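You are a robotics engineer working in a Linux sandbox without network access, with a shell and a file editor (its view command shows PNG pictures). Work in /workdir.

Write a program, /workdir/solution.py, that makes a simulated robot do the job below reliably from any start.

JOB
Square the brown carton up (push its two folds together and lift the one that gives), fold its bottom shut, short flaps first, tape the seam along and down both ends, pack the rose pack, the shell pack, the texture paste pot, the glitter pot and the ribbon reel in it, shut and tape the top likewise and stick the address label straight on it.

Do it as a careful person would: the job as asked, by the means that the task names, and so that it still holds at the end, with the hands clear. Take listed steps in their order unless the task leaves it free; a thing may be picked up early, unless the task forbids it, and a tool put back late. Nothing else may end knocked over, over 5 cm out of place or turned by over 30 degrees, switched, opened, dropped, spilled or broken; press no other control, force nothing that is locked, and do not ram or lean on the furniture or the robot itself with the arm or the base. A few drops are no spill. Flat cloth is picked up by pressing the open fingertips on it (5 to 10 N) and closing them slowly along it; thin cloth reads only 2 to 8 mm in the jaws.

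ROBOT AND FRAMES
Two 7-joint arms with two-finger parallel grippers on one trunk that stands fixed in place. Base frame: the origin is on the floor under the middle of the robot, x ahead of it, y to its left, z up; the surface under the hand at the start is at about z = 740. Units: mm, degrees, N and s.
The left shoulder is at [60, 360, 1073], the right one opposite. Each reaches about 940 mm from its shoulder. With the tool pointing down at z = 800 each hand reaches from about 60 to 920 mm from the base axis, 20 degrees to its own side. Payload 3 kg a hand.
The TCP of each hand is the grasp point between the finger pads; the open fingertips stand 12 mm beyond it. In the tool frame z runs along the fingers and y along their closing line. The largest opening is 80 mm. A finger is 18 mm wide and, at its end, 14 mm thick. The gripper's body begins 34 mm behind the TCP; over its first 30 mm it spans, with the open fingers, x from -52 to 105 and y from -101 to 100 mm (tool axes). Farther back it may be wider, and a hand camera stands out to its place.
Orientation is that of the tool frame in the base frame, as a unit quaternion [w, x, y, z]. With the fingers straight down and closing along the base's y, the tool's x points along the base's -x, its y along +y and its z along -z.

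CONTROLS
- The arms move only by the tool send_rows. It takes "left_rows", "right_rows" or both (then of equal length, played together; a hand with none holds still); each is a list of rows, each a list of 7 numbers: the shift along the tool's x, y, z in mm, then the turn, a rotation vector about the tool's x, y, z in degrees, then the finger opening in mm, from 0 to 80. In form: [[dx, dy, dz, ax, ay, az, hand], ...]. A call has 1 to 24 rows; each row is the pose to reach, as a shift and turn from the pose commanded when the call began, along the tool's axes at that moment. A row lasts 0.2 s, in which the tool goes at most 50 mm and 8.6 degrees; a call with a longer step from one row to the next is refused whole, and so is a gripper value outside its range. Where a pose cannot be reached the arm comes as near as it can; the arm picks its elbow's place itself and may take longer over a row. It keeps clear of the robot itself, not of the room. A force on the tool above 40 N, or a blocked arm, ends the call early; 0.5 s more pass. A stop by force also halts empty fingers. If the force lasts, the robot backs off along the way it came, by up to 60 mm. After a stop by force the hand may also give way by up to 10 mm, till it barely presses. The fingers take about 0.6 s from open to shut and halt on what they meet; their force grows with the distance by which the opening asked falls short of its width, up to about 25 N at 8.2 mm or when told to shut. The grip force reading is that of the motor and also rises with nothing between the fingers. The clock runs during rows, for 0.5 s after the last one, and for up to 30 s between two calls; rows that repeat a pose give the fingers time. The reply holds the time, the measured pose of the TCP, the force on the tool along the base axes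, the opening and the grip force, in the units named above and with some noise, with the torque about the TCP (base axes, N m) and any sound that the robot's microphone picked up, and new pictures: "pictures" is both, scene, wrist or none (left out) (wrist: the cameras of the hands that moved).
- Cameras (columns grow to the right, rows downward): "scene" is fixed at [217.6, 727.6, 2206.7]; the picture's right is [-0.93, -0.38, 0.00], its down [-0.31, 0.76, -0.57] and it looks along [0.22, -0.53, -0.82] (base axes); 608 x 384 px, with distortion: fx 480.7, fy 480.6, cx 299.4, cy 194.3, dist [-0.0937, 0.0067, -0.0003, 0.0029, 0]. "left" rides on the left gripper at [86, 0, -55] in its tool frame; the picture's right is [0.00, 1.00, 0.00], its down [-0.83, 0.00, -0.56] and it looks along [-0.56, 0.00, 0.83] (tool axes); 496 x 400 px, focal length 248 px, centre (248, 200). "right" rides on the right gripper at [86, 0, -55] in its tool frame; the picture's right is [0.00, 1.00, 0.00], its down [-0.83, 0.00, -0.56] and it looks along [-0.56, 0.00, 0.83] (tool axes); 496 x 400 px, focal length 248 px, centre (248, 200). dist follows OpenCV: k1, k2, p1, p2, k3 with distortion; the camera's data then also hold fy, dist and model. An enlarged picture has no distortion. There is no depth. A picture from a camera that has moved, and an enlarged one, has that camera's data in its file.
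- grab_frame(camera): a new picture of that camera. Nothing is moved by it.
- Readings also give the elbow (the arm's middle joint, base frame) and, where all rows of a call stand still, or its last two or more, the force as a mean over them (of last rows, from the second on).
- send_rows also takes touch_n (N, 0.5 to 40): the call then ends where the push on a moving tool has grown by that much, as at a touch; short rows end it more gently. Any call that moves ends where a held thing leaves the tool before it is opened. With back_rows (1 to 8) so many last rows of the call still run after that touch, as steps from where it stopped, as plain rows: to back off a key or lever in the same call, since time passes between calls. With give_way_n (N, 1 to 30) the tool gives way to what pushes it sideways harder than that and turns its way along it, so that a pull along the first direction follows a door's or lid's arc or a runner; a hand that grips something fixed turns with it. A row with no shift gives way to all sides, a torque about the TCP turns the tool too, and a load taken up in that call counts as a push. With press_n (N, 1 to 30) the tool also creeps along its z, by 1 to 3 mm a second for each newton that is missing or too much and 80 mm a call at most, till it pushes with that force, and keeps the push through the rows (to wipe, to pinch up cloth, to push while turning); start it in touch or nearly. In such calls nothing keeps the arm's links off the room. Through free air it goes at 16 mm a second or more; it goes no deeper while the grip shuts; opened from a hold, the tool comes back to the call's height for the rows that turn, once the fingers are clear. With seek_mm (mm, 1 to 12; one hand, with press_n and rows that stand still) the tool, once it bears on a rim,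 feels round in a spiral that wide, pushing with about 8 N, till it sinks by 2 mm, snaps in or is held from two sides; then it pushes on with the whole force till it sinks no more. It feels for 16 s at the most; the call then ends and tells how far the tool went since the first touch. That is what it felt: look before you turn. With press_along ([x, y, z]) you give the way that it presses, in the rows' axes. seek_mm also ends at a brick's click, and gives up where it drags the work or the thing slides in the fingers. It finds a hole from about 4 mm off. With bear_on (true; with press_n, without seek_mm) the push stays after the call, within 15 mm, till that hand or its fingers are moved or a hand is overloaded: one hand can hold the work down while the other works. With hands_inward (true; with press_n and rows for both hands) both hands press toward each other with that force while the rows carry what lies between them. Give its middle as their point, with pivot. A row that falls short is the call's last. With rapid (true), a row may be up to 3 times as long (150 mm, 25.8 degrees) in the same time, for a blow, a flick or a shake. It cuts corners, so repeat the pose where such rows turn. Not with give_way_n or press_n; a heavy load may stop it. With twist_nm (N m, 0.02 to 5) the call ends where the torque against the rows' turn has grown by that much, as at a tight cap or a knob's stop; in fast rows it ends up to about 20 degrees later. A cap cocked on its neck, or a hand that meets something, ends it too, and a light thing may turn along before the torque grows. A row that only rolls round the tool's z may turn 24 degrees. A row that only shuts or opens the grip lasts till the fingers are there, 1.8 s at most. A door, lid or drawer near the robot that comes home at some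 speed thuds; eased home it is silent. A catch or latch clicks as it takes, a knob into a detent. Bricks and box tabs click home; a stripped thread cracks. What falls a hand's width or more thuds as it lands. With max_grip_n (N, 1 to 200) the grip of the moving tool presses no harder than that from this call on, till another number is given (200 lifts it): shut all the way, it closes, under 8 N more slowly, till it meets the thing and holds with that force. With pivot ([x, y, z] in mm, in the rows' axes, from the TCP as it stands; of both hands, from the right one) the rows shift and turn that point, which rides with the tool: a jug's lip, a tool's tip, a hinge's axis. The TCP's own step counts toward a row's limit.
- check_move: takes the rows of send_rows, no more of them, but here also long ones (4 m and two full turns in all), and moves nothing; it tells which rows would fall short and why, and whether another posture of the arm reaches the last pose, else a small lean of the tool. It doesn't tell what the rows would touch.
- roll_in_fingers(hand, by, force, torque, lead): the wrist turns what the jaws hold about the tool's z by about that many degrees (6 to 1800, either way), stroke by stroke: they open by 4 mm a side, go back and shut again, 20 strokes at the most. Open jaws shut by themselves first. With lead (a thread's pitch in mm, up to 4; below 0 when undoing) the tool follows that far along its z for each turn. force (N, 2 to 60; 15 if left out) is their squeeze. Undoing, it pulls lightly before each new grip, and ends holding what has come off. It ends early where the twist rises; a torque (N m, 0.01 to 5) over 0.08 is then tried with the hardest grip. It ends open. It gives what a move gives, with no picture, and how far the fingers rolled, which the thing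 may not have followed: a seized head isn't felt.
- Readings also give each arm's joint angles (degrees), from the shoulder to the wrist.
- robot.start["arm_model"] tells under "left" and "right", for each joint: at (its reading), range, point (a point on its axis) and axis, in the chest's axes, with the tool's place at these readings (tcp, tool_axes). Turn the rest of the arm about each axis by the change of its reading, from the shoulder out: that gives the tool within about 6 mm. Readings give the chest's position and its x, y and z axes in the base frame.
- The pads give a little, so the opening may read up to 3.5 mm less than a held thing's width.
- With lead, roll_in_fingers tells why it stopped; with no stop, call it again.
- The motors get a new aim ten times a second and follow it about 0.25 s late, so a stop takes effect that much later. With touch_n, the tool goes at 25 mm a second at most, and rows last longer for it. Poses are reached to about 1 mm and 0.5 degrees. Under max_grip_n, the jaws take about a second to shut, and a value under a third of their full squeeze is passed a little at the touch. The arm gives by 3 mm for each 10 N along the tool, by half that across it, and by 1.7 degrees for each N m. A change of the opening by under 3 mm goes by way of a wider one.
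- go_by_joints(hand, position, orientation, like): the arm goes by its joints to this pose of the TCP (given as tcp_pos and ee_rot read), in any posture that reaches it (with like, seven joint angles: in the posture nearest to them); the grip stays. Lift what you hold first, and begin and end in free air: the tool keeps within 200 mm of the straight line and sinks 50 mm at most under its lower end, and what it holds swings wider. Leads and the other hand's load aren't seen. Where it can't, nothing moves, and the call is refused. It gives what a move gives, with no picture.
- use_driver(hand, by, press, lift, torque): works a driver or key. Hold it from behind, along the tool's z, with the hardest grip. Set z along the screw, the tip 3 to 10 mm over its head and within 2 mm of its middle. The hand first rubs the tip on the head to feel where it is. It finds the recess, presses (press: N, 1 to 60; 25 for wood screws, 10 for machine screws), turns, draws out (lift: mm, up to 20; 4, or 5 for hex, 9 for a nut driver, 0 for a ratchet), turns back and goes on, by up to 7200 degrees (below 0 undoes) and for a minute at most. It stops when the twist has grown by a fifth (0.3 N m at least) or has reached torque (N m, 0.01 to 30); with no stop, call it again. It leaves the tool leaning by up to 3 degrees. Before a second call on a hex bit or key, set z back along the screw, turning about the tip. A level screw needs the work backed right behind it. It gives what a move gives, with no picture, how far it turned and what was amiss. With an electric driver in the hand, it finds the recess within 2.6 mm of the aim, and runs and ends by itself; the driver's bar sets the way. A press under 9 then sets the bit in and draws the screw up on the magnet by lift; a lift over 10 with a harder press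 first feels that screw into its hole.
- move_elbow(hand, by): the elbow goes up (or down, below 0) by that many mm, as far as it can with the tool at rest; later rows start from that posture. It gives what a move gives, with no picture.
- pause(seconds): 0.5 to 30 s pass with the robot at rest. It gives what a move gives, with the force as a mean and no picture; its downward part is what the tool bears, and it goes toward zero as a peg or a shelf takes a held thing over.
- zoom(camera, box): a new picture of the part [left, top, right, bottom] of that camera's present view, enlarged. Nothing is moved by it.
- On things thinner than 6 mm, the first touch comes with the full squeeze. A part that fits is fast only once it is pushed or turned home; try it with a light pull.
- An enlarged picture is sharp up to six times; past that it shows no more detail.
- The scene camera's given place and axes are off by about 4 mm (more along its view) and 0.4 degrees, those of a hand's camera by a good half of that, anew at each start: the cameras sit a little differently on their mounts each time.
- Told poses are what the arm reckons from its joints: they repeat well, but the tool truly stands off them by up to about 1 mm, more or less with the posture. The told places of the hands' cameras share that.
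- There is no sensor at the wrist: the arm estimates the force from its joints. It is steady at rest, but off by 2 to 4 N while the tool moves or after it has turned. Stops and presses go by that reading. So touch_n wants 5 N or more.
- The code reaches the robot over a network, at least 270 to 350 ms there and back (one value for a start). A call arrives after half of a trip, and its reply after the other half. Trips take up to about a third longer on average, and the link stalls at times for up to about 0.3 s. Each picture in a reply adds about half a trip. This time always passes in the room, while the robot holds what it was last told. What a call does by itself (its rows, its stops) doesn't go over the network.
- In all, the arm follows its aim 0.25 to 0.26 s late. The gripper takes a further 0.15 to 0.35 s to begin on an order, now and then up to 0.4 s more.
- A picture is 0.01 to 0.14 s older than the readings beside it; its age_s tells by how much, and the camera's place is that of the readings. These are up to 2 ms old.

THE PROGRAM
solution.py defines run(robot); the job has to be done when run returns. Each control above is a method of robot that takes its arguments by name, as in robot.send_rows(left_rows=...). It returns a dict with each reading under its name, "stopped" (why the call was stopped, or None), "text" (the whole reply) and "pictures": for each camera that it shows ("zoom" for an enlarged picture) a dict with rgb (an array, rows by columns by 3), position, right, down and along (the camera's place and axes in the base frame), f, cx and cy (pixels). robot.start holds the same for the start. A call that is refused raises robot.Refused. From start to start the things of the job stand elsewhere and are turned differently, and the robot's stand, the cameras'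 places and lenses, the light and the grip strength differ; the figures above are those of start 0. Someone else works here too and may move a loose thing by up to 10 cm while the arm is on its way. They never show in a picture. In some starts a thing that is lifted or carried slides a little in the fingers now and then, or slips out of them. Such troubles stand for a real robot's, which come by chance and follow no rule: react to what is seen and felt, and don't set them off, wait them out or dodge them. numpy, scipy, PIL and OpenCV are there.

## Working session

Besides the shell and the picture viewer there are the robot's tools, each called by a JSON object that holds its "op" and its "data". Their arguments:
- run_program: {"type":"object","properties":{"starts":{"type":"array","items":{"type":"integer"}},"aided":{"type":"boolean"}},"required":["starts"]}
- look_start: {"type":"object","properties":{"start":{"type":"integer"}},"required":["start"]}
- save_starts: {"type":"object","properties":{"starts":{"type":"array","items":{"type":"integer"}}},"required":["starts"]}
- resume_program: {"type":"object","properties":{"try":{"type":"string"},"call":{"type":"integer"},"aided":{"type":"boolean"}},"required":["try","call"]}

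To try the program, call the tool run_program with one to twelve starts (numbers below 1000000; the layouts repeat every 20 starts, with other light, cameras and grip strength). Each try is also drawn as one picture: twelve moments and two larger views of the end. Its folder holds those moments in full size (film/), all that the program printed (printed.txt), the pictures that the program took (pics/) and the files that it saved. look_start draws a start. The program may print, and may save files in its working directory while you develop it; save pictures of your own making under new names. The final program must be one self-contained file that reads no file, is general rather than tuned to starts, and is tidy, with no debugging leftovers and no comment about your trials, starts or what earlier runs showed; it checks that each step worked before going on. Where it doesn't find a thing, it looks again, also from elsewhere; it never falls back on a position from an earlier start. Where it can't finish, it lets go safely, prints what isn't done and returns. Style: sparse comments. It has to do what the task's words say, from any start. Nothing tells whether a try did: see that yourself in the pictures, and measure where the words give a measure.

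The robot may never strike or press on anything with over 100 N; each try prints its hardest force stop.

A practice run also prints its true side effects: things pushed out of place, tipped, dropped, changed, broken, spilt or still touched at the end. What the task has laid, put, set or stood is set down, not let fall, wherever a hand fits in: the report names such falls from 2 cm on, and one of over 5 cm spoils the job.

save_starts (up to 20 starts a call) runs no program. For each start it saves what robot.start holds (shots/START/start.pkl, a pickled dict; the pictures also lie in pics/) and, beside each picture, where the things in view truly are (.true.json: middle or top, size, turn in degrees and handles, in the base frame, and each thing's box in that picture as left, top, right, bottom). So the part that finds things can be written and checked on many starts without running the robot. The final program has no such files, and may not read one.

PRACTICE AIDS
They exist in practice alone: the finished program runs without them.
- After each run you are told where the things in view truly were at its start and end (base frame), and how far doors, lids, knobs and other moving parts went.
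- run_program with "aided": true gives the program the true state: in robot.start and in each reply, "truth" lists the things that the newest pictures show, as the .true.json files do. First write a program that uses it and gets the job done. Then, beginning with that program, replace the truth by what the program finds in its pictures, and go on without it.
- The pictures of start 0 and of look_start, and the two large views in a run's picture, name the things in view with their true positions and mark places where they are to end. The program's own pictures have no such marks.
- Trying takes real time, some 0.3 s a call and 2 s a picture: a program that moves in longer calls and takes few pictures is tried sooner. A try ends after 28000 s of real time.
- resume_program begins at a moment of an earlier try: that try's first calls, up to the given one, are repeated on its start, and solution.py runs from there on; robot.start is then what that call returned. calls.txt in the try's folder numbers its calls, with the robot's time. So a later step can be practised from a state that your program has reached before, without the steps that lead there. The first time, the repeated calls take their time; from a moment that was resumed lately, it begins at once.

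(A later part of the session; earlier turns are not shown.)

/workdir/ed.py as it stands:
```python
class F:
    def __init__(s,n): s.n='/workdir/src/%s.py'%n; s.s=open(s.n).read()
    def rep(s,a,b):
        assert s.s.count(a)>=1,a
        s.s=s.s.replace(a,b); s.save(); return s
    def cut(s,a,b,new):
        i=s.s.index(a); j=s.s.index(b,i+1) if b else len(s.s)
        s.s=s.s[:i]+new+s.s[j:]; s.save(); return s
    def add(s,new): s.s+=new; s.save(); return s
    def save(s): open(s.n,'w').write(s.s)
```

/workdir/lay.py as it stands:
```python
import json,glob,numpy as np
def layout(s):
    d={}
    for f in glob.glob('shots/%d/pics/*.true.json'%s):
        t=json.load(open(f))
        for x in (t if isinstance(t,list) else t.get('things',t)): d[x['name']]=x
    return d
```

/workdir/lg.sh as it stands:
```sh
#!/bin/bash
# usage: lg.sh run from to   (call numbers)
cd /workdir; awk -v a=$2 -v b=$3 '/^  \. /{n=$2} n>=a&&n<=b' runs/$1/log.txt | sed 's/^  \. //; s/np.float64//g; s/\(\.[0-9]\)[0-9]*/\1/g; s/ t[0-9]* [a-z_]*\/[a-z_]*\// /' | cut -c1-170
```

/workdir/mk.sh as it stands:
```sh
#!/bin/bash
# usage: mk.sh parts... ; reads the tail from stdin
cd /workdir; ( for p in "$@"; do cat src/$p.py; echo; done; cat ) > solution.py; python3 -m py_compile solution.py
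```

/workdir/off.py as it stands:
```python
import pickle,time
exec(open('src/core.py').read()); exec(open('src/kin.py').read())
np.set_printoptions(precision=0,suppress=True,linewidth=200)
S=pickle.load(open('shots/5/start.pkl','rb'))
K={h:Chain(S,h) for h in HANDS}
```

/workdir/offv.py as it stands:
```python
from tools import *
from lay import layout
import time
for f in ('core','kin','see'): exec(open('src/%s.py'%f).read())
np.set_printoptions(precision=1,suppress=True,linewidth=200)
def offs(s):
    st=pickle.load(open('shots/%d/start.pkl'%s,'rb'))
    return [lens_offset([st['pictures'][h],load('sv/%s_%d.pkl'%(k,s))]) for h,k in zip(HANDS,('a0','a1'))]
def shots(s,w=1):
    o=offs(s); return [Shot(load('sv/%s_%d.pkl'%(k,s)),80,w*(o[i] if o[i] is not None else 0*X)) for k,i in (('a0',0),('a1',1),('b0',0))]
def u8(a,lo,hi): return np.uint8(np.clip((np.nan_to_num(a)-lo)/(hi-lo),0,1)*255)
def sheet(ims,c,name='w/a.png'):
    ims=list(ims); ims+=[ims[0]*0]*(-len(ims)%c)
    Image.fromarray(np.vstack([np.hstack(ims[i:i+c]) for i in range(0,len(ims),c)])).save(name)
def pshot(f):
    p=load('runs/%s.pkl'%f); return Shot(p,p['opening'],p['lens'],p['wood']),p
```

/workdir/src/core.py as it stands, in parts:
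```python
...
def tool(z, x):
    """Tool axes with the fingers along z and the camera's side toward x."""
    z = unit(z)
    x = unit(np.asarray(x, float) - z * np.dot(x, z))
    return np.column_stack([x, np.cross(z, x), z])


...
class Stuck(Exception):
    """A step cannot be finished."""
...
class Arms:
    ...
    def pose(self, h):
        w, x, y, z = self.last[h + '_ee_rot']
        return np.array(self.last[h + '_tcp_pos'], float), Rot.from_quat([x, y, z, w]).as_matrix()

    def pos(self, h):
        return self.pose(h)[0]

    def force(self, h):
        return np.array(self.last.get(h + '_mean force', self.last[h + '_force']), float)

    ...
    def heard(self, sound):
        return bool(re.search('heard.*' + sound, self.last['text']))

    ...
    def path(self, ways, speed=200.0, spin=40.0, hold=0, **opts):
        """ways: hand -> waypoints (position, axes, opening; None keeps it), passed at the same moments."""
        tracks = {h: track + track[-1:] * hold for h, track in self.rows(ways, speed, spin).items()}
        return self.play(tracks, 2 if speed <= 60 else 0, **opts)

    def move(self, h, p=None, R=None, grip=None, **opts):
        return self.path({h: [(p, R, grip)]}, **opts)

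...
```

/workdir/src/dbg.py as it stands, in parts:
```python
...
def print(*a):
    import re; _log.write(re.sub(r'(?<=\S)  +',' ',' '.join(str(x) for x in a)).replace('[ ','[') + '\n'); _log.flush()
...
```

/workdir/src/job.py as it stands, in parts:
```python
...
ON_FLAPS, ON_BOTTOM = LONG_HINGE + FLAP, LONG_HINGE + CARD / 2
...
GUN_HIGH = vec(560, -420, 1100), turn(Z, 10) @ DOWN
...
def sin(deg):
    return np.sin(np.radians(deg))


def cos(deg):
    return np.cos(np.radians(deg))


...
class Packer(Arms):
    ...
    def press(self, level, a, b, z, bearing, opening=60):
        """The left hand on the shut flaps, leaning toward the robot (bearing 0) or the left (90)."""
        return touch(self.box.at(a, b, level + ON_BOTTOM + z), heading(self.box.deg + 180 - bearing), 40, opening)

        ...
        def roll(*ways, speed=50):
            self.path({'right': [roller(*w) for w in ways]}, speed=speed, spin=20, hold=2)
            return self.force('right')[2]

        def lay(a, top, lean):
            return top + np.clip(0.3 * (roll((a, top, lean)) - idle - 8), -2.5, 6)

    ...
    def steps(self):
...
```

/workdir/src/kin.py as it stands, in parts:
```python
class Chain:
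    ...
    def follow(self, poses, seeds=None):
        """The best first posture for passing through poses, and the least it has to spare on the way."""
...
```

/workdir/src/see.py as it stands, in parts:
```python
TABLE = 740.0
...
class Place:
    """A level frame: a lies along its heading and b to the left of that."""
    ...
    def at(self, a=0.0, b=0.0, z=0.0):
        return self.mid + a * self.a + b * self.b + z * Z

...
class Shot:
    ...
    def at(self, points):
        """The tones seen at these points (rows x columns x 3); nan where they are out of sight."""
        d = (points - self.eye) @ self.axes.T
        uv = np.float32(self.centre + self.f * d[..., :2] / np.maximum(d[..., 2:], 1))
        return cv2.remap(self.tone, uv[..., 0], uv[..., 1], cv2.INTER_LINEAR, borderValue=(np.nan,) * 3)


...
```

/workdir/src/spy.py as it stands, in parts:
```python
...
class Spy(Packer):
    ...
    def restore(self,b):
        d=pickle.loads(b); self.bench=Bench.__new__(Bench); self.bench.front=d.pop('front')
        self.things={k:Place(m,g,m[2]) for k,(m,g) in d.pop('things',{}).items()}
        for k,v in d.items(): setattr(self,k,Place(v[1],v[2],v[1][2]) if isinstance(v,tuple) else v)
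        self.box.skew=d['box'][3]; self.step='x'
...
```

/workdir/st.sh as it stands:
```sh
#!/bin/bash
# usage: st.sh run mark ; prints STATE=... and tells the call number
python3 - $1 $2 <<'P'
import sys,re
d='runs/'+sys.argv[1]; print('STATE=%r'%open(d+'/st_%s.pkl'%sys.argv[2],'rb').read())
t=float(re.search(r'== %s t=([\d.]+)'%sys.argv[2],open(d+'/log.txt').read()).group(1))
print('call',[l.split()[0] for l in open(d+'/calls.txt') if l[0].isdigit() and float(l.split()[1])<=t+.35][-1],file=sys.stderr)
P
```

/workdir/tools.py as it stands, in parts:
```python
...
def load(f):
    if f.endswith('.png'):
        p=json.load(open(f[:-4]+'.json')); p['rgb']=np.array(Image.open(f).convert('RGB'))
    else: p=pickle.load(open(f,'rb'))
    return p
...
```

View /workdir/w/a.png

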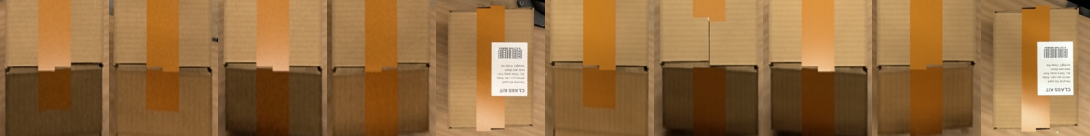

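```bash
cd /workdir && n=$(grep -A400 "== fold2" runs/062_start110/log.txt | grep -m1 "roll:" | awk '{print $2}'); ./lg.sh 062_start110 $n $((n+14)); ./lg.sh 062_start115 166 188 | cut -c1-110; python3 - <<'E'
exec(open('mock.py').read())
def roller(box,level,a,z,lean,b=0):
    head, back = box.a * sin(lean) - Z * cos(lean), box.a * cos(lean) + Z * sin(lean)
    return box.at(a, b, level + z) - 166.5 * head + 32.5 * back, tool(box.b, -head)
for m,az in (((555,-195),10),((553,-264),11),((553,-201),15),((553,-201),20)):
    P=roller(Place(m,az,TABLE),ON_FLAPS,-123,50,78); print(*K['right'].follow([P]))
E
```

```text
390 roll:931 | r [698 -230 952] F[-3 -2 -8] w21.9
391 roll:931 | r [676 -237 1005] F[4 -1 -9] w22.3 heard: rip, snap, rip, rip
392 roll:931 | r [578 -266 1030] F[-1 -1 -9] w21.9
393 roll_tape:960 | r [578 -266 1020] F[0 -1 1] w21.9 heard: rip
394 roll:931 | r [578 -265 1020] F[-1 0 7] w21.9
395 roll:931 | r [545 -275 1020] F[0 0 0] w21.9 heard: rip
396 roll_tape:962 | l [528 -218 890] F[1 -1 0] w59.8
397 roll_tape:963 | l [529 -218 860] F[0 0 5] w59.8
398 roll:931 | r [483 -292 1015] F[2 1 1] w21.9 heard: rip
399 roll:931 | r [423 -310 1009] F[0 0 -4] w21.9 heard: rip
400 roll:931 | r [360 -328 1001] F[0 -1 -1] w21.9
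401 roll:931 | r [275 -351 918] F[3 -2 -4] w21.9
402 roll:931 | r [290 -347 872] F[-3 0 -1] w21.9 heard: snap, rip, rip
403 roll:931 | r [353 -329 1084] F[1 0 -3] w21.9 heard: snap
404 t953 tape/use_gun:915 | l [516 -177 999] F[1 -1 1] w59.8
166 take_gun:881 | r [507 -690 769] F[-2 0 0] w24.1
167 take_gun:882 | r [508 -690 769] F[-2 0 1] w22.1
168 take_gun:885 | r [509 -691 1069] F[0 0 -4] w21.8
169 roll_tape:937 | r [718 -177 1137] F[-6 7 -6] w21.8
170 roll_tape:937 | r [718 -177 1137] F[-5 7 -6] w21.8
  p20 right tape/use_gun/roll_tape
    moved teal tape gun [520. -667. 769.] -> [735. -173. 1109.] 113.0 92 [954.0, 1263.0]
    in hand ((1.6), (-1.2)) (array([-27.9, 17.4, -0.5]), 92) grip 31.2
172 roll:931 | r [706 -160 1022] F[-6 7 -5] w21.8
173 roll:931 | r [683 -166 1074] F[-3 8 -6] w21.8
174 roll:931 | r [713 -158 1138] F[-6 8 -5] w21.8
  p21 right tape/use_gun/roll_tape
    moved teal tape gun [735. -173. 1109.] -> [731. -155. 1110.] -94.0 90 [956.0, 1263.0]
    in hand ((1.6), (-1.0)) (array([-27.9, 18.1, -0.8]), 90) grip 31.2
176 roll:931 | r [706 -160 1022] F[-6 7 -7] w21.8
177 roll:931 | r [677 -168 1073] F[-4 7 -5] w21.8 heard: rip
178 roll:931 | r [585 -192 1100] F[-5 6 -6] w21.8
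179 roll_tape:960 | r [586 -193 1072] F[3 2 -2] w21.8 heard: rip
180 roll:931 | r [585 -192 1070] F[2 1 -2] w21.8
181 roll:931 | r [552 -202 1069] F[6 1 -3] w22.1
182 roll_tape:962 | l [537 -146 959] F[5 -1 -2] w59.9
183 roll_tape:963 | l [538 -146 927] F[3 1 0] w59.9
184 roll:931 | r [489 -218 1063] F[0 0 -2] w21.8
185 roll:931 | r [429 -234 1055] F[0 0 -3] w21.8
186 roll:931 | r [366 -251 1046] F[1 1 -2] w21.8
187 roll:931 | r [303 -268 1009] F[2 -1 4] w21.8
   note: stopped in row 8 (right hand): the force on the tool passed its limit at 45 N (the readings are from 
FAILED tape1 Stuck('stopped in row 8 (right hand): the force on the tool passed its limit at 45 N (the reading
      true [327. -273. 861.] az 19 up 1.0 th 87 B 
      true [327. -274. 861.] az 19 up 1.0 th 87 B 
      true [327. -273. 861.] az 19 up 1.0 th 87 kb=90 lb=90 fb=90 
[-20.  -7.  -2. 168.  60. 100. -61.] 6.3328320268279015
[-27.  -2.  -8. 161.  46. 105. -63.] 13.287032075323197
[-21.  -3.  -4. 162.  52. 103. -62.] 11.913105949839036
[-21.   1.  -5. 156.  46. 106. -62.] 17.62735667136974
```

```bash
cd /workdir && python3 - <<'E'
exec(open('offv.py').read())
for n in range(14,22):
    p=load('runs/062_start115/p%02d.pkl'%n)
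    print(n,p['by'][-1],[(x['name'][13:],x.get('centre'),x.get('yaw')) for x in p['truth'] if 'carton' in x['name']][:2])
E
./lg.sh 062_start115 94 99 | cut -c1-110; grep -h "fold:8.*| l \[.*w59\|roll_tape:963" runs/062*/log.txt | cut -c1-100; ls runs/062_start115/film
```

```text
14 roll_tape [('inside', None, 12.0), ('left bottom flap', [486.0, -221.0, 908.0], None)]
15 see_box [('', [568.0, -271.0, 861.0], 15.0), ('inside', None, 15.0)]
16 see_tape [('', [568.0, -271.0, 861.0], 15.0), ('inside', None, 15.0)]
17 take_gun [('inside', None, 15.0), ('left bottom flap', [489.0, -221.0, 908.0], None)]
18 take_gun [('inside', None, 15.0), ('left bottom flap', [490.0, -220.0, 908.0], None)]
19 take_gun [('inside', None, 15.0), ('left bottom flap', [491.0, -220.0, 908.0], None)]
20 roll_tape [('inside', None, 15.0), ('left bottom flap', [491.0, -221.0, 908.0], None)]
21 roll_tape [('inside', None, 15.0), ('left bottom flap', [478.0, -226.0, 908.0], None)]
94 t218 fold:841 | r [550 -239 936] F[7 -2 7] w0.0
95 t220 fold:842 | l [520 -96 968] F[4 0 -1] w0.0
96 t224 fold:843 | l [535 -172 934] F[2 -2 6] w0.0
97 t227 fold:844 | l [469 -207 994] F[2 -2 -2] w79.8
98 t230 fold:845 | l [472 -220 929] F[6 0 19] w59.6
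99 t232 fold:846 | r [554 -261 1054] F[5 -3 -2] w0.0
  . 94 t223 fold:845 | l [545 -287 928] F[0 -1 17] w59.6
  . 118 t280 tape/use_gun/roll_tape:963 | l [612 -226 929] F[2 -1 7] w60.0
  . 332 t818 fold:845 | l [540 -300 859] F[-1 3 20] w59.6
  . 357 t875 tape/use_gun/roll_tape:963 | l [597 -232 860] F[0 -1 6] w60.0
  . 86 t209 fold:845 | l [488 -274 928] F[0 1 16] w59.4
  . 110 t265 tape/use_gun/roll_tape:963 | l [547 -209 929] F[0 -1 3] w59.8
  . 373 t875 fold:845 | l [482 -289 859] F[-1 5 20] w59.7
  . 397 t931 tape/use_gun/roll_tape:963 | l [529 -218 860] F[0 0 5] w59.8
  . 439 t1041 tape/use_gun/roll_tape:963 | l [534 -214 860] F[0 -1 7] w60.0
  . 98 t230 fold:845 | l [472 -220 929] F[6 0 19] w59.6
  . 122 t285 tape/use_gun/roll_tape:963 | l [538 -150 929] F[4 1 4] w59.9
  . 183 t428 tape/use_gun/roll_tape:963 | l [538 -146 927] F[3 1 0] w59.9
00_0s.png
01_27s.png
02_52s.png
03_76s.png
04_101s.png
05_129s.png
06_157s.png
07_195s.png
08_243s.png
09_306s.png
10_382s.png
11_441s.png
```

```bash
cd /workdir && python3 - <<'E'
from ed import F
f=F('job')
f.rep("""self.press(level, -72, 0, -11, 40)]}, speed=50, hold=1)
""","""self.press(level, -72, 0, 0, 40)]}, speed=50)
        self.bear('left', 18)
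""")
f.rep("""for z in (20, -11)]}, speed=50, hold=1)
""","""for z in (20, 0)]}, speed=80)
                self.bear('left', 18)
""")
f.cut("        def lay(a, top, lean):","        self.path({'right': [GUN_HIGH","")
f.rep("""hold=2)
            return self.force('right')[2]
""","""hold=2)
            return self.heard('rip')
""")
f.rep("""            roll((115 - depth, -6, 0), (115 - 1.4 * depth, 46, 0), speed=35)
            if self.heard('rip'):
""","""            if roll((115 - depth, -2, 0), (115 - 1.4 * depth, 46, 0), speed=35):
""").rep("(128, -6, 0)","(128, -2, 0)")
f.rep("""        depth = np.interp(self.last['right_grip_force'], (20, 30), (19, 8))
""","""        depth, steep = (np.interp(self.last['right_grip_force'], (20, 30), span) for span in ((19, 9), (74, 62)))
""")
f.cut("        idle = roll((112, 56, 6)","        return [roller(125",'''        roll((112, 56, 6), (110, 78, 22), (90, 78, 30))
        if not self.move('right', *roller(90, 52, 30), touch_n=7, speed=15):
            raise Stuck('the roller does not meet the flaps')
        self.aim['right'] = self.pose('right')
        top = self.pos('right')[2] - roller(90, 0, 30)[0][2]
        roll((90, top - 3, 30), (50, top - 4, 30))
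        self.path({'left': [self.press(level, *w) for w in ((-72, 0, 25, 40), (-50, 55, 25, 65), (0, 58, 25, 90), (0, 58, 8, 90))]}, speed=100)
        self.bear('left', 18)
        roll((50, top - 5, 30), (-99, top - 8, 45), (-106, top - 3, 48), (-116, top - 2, 58), (-123, top - 16, steep))
        roll((-123, top - 18, steep), (-111, top - 18, steep), (-105, top - 58, steep), speed=25)
        roll((-114, top - 58, 42), (-145, top - 52, 42), (-145, 130, 30), speed=100)
''')
F('core').rep("    def jump(self",'''    def bear(self, h, newtons):
        """Presses straight down, and keeps that push while the other hand works."""
        self.move(h, hold=7, press_n=newtons, press_along=[*map(float, -self.aim[h][1][2])], bear_on=True)
        self.aim[h] = self.pose(h)

    def jump(self''')
s=F('spy')
s.rep("                print('  .',t,","                if 'tape' in t: t+=' Lz %.0f q%s'%(r['left_force'][2],np.round(r['right_joint angles'][:4]).astype(int))\n                print('  .',t,")
E
cat > w/tail.py <<'E'
def run(robot):
    A=Spy(robot); A.restore(STATE); print('left F',A.force('left')); A.bear('left',18); steps(A,'tape1','tape1')
E
(./st.sh 062_start115 fold1; cat w/tail.py) | ./mk.sh core kin see job dbg spy
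```

```text
call 102
```

{"op": "resume_program", "data": {"try": "062_start115", "call": 102, "aided": true}}

```text
start 115: the program ran to its end; ended at 342 s after 41 calls; force stops 3, the hardest at 40 N; side effects: none; picture: runs/063_start115/film.png
truly, at the start (base frame, mm): rose pack middle [358.0, 129.0, 761.0], turned -74.0 degrees; brown carton inside top [563.0, -240.0, 813.0], turned 174.0 degrees; shell pack middle [392.0, 14.0, 759.0], turned -74.0 degrees; texture paste pot middle [439.0, 174.0, 766.0], turned -74.0 degrees; glitter pot middle [461.0, 97.0, 765.0], turned -74.0 degrees; ribbon reel middle [484.0, 20.0, 759.0], turned -74.0 degrees; address label middle [643.0, 65.0, 815.0], turned -110.0 degrees; brown carton left wall middle [588.0, -288.0, 748.0], turned to 2.0 degrees (shut 90.0, open 0.0); brown carton left top flap middle [579.0, -370.0, 748.0], turned to 0.0 degrees (shut 90.0, open 0.0); brown carton front top flap middle [549.0, -370.0, 742.0], turned to 0.0 degrees (shut 90.0, open 0.0); brown carton back wall middle [419.0, -269.0, 751.0], turned to 178.0 degrees (shut 90.0, open 0.0); brown carton back top flap middle [410.0, -355.0, 751.0], turned to 0.0 degrees (shut 90.0, open 0.0); brown carton left bottom flap middle [597.0, -206.0, 748.0], turned to 0.0 degrees (shut 90.0, open 0.0); label feeder middle [679.0, 52.0, 777.0], turned -110.0 degrees; brown carton front bottom flap middle [568.0, -199.0, 742.0], turned to 0.0 degrees (shut 90.0, open 0.0); brown carton back bottom flap middle [429.0, -184.0, 751.0], turned to 0.0 degrees (shut 90.0, open 0.0)
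truly, at the end (base frame, mm): brown carton middle [563.0, -273.0, 861.0], turned 13.0 degrees; rose pack middle [358.0, 129.0, 761.0], turned -74.0 degrees; brown carton inside top [547.0, -203.0, 906.0], turned 13.0 degrees; shell pack middle [392.0, 14.0, 759.0], turned -74.0 degrees; texture paste pot middle [439.0, 174.0, 766.0], turned -74.0 degrees; glitter pot middle [461.0, 97.0, 765.0], turned -74.0 degrees; ribbon reel middle [484.0, 20.0, 759.0], turned -74.0 degrees; address label middle [643.0, 65.0, 815.0], turned -110.0 degrees; brown carton right bottom flap middle [615.0, -187.0, 908.0], turned to 90.0 degrees (shut 90.0, open 0.0); brown carton right wall middle [650.0, -180.0, 861.0], turned to 87.3 degrees (shut 90.0, open 0.0); brown carton back bottom flap middle [546.0, -166.0, 912.0], turned to 90.3 degrees (shut 90.0, open 0.0); brown carton front bottom flap middle [555.0, -238.0, 912.0], turned to 90.3 degrees (shut 90.0, open 0.0); brown carton back wall middle [538.0, -132.0, 861.0], turned to 92.7 degrees (shut 90.0, open 0.0); carton leaflet middle [817.0, -280.0, 873.0], turned -94.0 degrees; brown carton right top flap middle [650.0, -180.0, 779.0], turned to 0.0 degrees (shut 90.0, open 0.0); brown carton left bottom flap middle [486.0, -218.0, 908.0], turned to 90.0 degrees (shut 90.0, open 0.0)
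truly, parts that move: brown carton left wall turns from 90 (shut) to 0 (open) degrees: 2 at the start, 2 to 135 on the way, 87.3 at the end; brown carton left top flap turns from 90 (shut) to 0 (open) degrees: 0 at the start, 0 to 0 on the way, 0 at the end; brown carton front top flap turns from 90 (shut) to 0 (open) degrees: 0 at the start, 0 to 3.8 on the way, 1.3 at the end; brown carton back wall turns from 90 (shut) to 0 (open) degrees: 178 at the start, 45 to 178 on the way, 92.7 at the end; brown carton back top flap turns from 90 (shut) to 0 (open) degrees: 0 at the start, -1.1 to 3 on the way, 0.8 at the end; brown carton left bottom flap turns from 90 (shut) to 0 (open) degrees: 0 at the start, 0 to 114.6 on the way, 90 at the end; brown carton front bottom flap turns from 90 (shut) to 0 (open) degrees: 0 at the start, -1.5 to 90.3 on the way, 90.3 at the end; brown carton back bottom flap turns from 90 (shut) to 0 (open) degrees: 0 at the start, -1.5 to 90.3 on the way, 90.3 at the end
```

```bash
cd /workdir && R=$(ls runs | tail -1); ./lg.sh $R 0 32 | cut -c1-140; grep "FAIL\|==" runs/$R/log.txt; python3 - $R < tails.py
```

```text
left F [4.8 0.1 19.3]
1 t240 bear:143 | l [472 -220 929] F[5 0 18] w59.6
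   note: left_still pressing with: 18
2 ready:160 | r [465 -662 1040] F[0 -1 1] w80.1
   note: left_still pressing with: 18
3 take_gun:879 | r [467 -660 919] F[0 0 1] w80.1 Lz 19 q[-57 7 21 136]
   note: left_still pressing with: 18
  p1 right tape/use_gun/take_gun
5 take_gun:883 | r [466 -656 824] F[1 0 1] w56.0 Lz 20 q[-56 20 18 136]
   note: left_still pressing with: 18
6 take_gun:884 | r [466 -656 769] F[-2 0 0] w56.0 Lz 19 q[-52 28 13 134]
   note: left_still pressing with: 18
7 take_gun:886 | r [471 -656 769] F[-2 0 0] w24.1 Lz 17 q[-52 29 13 133]
   note: left_still pressing with: 18
8 take_gun:887 | r [484 -654 769] F[-1 0 -1] w24.1 Lz 17 q[-50 30 13 132]
   note: left_still pressing with: 18
9 take_gun:888 | r [484 -654 769] F[-1 -1 -1] w22.1 Lz 17 q[-50 30 13 132]
   note: left_still pressing with: 18
10 take_gun:891 | r [484 -655 1069] F[-2 0 -6] w21.8 Lz 18 q[-55 -5 20 124]
   note: left_still pressing with: 18
11 roll_tape:941 | r [718 -190 1140] F[-5 6 -5] w21.8 Lz 19 q[-31 41 38 83]
   note: left_still pressing with: 18
12 roll_tape:941 | r [718 -189 1140] F[-6 6 -6] w21.8 Lz 19 q[-31 41 38 83]
   note: left_still pressing with: 18
  p2 right tape/use_gun/roll_tape
    moved teal tape gun [501. -636. 769.] -> [735. -185. 1112.] 105.0 91 [958.0, 1266.0]
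    in hand ((0.8), (-1.0)) (array([-28. , 17.3, 0.2]), 91) grip 31.1
14 roll:938 | r [706 -171 1026] F[-5 7 -7] w21.8 Lz 19 q[-29 47 37 88]
   note: left_still pressing with: 18
15 roll:938 | r [683 -177 1074] F[0 6 -7] w22.4 Lz 18 q[-33 39 39 94] heard: rip
   note: left_still pressing with: 18
16 roll:938 | r [584 -198 1100] F[-4 6 -7] w21.8 Lz 19 q[-45 21 44 116]
   note: left_still pressing with: 18
17 roll_tape:963 | r [584 -198 1090] F[0 0 -1] w21.8 Lz 19 q[-45 22 43 116] heard: rip
   note: left_still pressing with: 18
18 roll:938 | r [545 -207 1088] F[1 0 5] w21.8 Lz 18 q[-48 15 43 124] heard: rip
   note: left_still pressing with: 18
19 roll_tape:968 | l [537 -148 929] F[4 -2 2] w59.9 Lz 2 q[-48 15 43 124]
20 bear:143 | l [537 -148 929] F[3 -1 16] w59.9 Lz 18 q[-48 15 43 124]
   note: left_still pressing with: 18
21 roll:938 | r [331 -253 1052] F[0 0 -3] w21.8 Lz 17 q[-56 -17 34 159] heard: rip, rip, rip
   note: left_still pressing with: 18
22 roll:938 | r [301 -260 1020] F[1 -2 -4] w21.8 Lz 18 q[-56 -14 33 163]
   note: left_still pressing with: 18
23 roll:938 | r [316 -256 977] F[-5 -3 -3] w23.0 Lz 18 q[-55 -1 34 160] heard: rip, rip
   note: left_still pressing with: 18
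24 roll:938 | r [354 -248 1152] F[0 0 -4] w22.1 Lz 19 q[-55 -28 31 153] heard: snap
   note: left_still pressing with: 18
25 t306 tape/use_gun:922 | l [529 -108 1049] F[5 1 -2] w59.9 Lz -2 q[-55 -28 31 153]
26 rise:610 | l [529 -108 1051] F[5 0 -2] w59.9
27 ready:160 | l [410 359 1116] F[2 -1 1] w59.9
28 t315 tape/use_gun:924 | r [559 -421 1099] F[3 -7 -1] w21.8 Lz 1 q[-43 -11 35 124]
29 ready:160 | r [476 -657 1059] F[2 -8 -2] w21.8
30 put_back:864 | r [479 -656 794] F[2 -8 0] w21.8 Lz -0 q[-52 25 14 134]
31 put_back:865 | r [478 -656 769] F[-1 0 1] w21.8 Lz -0 q[-50 29 12 133]
32 put_back:867 | r [478 -656 770] F[-1 1 1] w46.8 Lz -0 q[-50 29 12 132]
== tape1 t=341.5
063_start115: tape1 near 63mm(1.08) tape1 far 66mm(0.84)
```

```bash
cd /workdir && ls && ls src && wc -l src/* && cat src/core.py
```

```text
__pycache__
ed.py
end.sh
last.sh
lay.py
lg.sh
mk.sh
mock.py
mont.py
off.py
offv.py
pics
pv.sh
runs
shots
solution.py
src
src_old
st.sh
start0
sum.sh
sv
tails.py
tools.py
v.sh
w
core.py
dbg.py
job.py
kin.py
main.py
see.py
spy.py
  161 src/core.py
  122 src/dbg.py
  659 src/job.py
   61 src/kin.py
   11 src/main.py
  315 src/see.py
   67 src/spy.py
 1396 total
"""Squares, folds, tapes, packs, seals and labels a carton with two arms."""
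import re
from contextlib import suppress

import cv2
import numpy as np
from scipy.ndimage import gaussian_filter1d
from scipy.spatial.transform import Rotation as Rot
from scipy.stats import siegelslopes

X, Y, Z = np.eye(3)
HANDS = ('left', 'right')


def vec(*a):
    return np.array(a, float)


def unit(v):
    v = np.asarray(v, float)
    return v / np.linalg.norm(v)


def turn(axis, deg):
    return Rot.from_rotvec(unit(axis) * np.radians(deg)).as_matrix()


def rotvec(R):
    return np.degrees(Rot.from_matrix(R).as_rotvec())


def tool(z, x):
    """Tool axes with the fingers along z and the camera's side toward x."""
    z = unit(z)
    x = unit(np.asarray(x, float) - z * np.dot(x, z))
    return np.column_stack([x, np.cross(z, x), z])


def quat(R):
    q = Rot.from_matrix(R).as_quat()
    return [float(q[3]), float(q[0]), float(q[1]), float(q[2])]


DOWN = tool(-Z, -X)


class Stuck(Exception):
    """A step cannot be finished."""


class Slipped(Stuck):
    """A held thing has left the fingers."""


class Arms:
    """Moves of the two hands, given in the base frame."""

    def __init__(self, robot):
        self.robot = robot
        self.last = robot.start
        self.aim = {h: self.pose(h) for h in HANDS}
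        self.chain = {h: Chain(robot.start, h) for h in HANDS}
        self.grip = {h: 80.0 if self.width(h) > 78 else self.width(h) for h in HANDS}
        self.taken_at = {}

    def pose(self, h):
        w, x, y, z = self.last[h + '_ee_rot']
        return np.array(self.last[h + '_tcp_pos'], float), Rot.from_quat([x, y, z, w]).as_matrix()

    def pos(self, h):
        return self.pose(h)[0]

    def force(self, h):
        return np.array(self.last.get(h + '_mean force', self.last[h + '_force']), float)

    def width(self, h):
        return float(self.last[h + '_grip_width'])

    def joints(self, h):
        return np.array(self.last[h + '_joint angles'], float)

    def heard(self, sound):
        return bool(re.search('heard.*' + sound, self.last['text']))

    def check_hold(self):
        if self.taken_at and 'left the tool' in (self.last['stopped'] or ''):
            self.taken_at.clear()
            raise Slipped('a thing slipped out of the fingers')

    def play(self, tracks, jolts=0, **opts):
        """Plays one (position, axes, opening) a row, going on after so many force stops. Tells whether a touch ended it."""
        for a in range(0, len(next(iter(tracks.values()))), 24):
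            rows = {}
            for h, track in tracks.items():
                p0, R0 = self.aim[h]
                rows[h + '_rows'] = [[*map(float, R0.T @ (p - p0)), *map(float, rotvec(R0.T @ R)), float(g)]
                                     for p, R, g in track[a:a + 24]]
            self.last = self.robot.send_rows(**rows, **opts)
            why, short = self.last['stopped'] or '', 'out of reach' in self.last['text']
            for h, track in tracks.items():
                p, R, self.grip[h] = track[a:a + 24][-1]
                self.aim[h] = self.pose(h) if why or short else (p, R)
            self.check_hold()
            if 'as was asked' in why:
                return True
            if 'left the tool' in why or 'limit' in why and jolts > 0:
                done = a + int(re.search(r'row (\d+)', why).group(1)) - 1
                return self.play(self.rows({h: track[done:] for h, track in tracks.items()}, 25, 20), jolts - 1, **opts)
            if why or short:
                raise Stuck(why or 'a pose is out of reach')
        return False

    def rows(self, ways, speed, spin):
        now = {h: (*self.aim[h], self.grip[h]) for h in ways}
        tracks = {h: [] for h in ways}
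        for k in range(len(next(iter(ways.values())))):
            nxt = {}
            for h, way in ways.items():
                w = tuple(way[k]) + (None,) * (3 - len(way[k]))
                nxt[h] = tuple(a if b is None else np.asarray(b, float) for a, b in zip(now[h], w))
            n = 1
            for h in ways:
                n = max(n, int(np.ceil(np.linalg.norm(nxt[h][0] - now[h][0]) / (0.2 * speed) - 1e-6)),
                        int(np.ceil(np.linalg.norm(rotvec(now[h][1].T @ nxt[h][1])) / (0.2 * spin) - 1e-6)))
            for h in ways:
                (p0, R0, _), (p1, R1, g) = now[h], nxt[h]
                r = Rot.from_matrix(R0.T @ R1).as_rotvec()
                tracks[h] += [(p0 + (p1 - p0) * i / n, R0 @ Rot.from_rotvec(r * i / n).as_matrix(), float(g))
                              for i in range(1, n + 1)]
            now = nxt
        return tracks

    def path(self, ways, speed=200.0, spin=40.0, hold=0, **opts):
        """ways: hand -> waypoints (position, axes, opening; None keeps it), passed at the same moments."""
        tracks = {h: track + track[-1:] * hold for h, track in self.rows(ways, speed, spin).items()}
        return self.play(tracks, 2 if speed <= 60 else 0, **opts)

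    def move(self, h, p=None, R=None, grip=None, **opts):
        return self.path({h: [(p, R, grip)]}, **opts)

    def bear(self, h, newtons):
        """Presses straight down, and keeps that push while the other hand works."""
        self.move(h, hold=7, press_n=newtons, press_along=[*map(float, -self.aim[h][1][2])], bear_on=True)
        self.aim[h] = self.pose(h)

    def jump(self, h, p, R, like):
        self.last = self.robot.go_by_joints(hand=h, position=[*map(float, p)], orientation=quat(R), like=[*map(float, like)])
        self.aim[h] = self.pose(h)
        self.check_hold()
        if self.last['stopped']:
            raise Stuck(self.last['stopped'])

    def ready(self, h, poses):
        """Goes to the first of these poses, in free air, in a posture that serves for all of them."""
        q, best = self.chain[h].follow(poses)
        _, spare = self.chain[h].follow([self.pose(h)] + list(poses), self.joints(h)[None])
        if spare < max(min(best - 2, 10), 0):
            with suppress(self.robot.Refused):
                return self.jump(h, *poses[0][:2], q)
        self.move(h, *poses[0][:2], speed=240, hold=2)
        self.aim[h] = self.pose(h)
```

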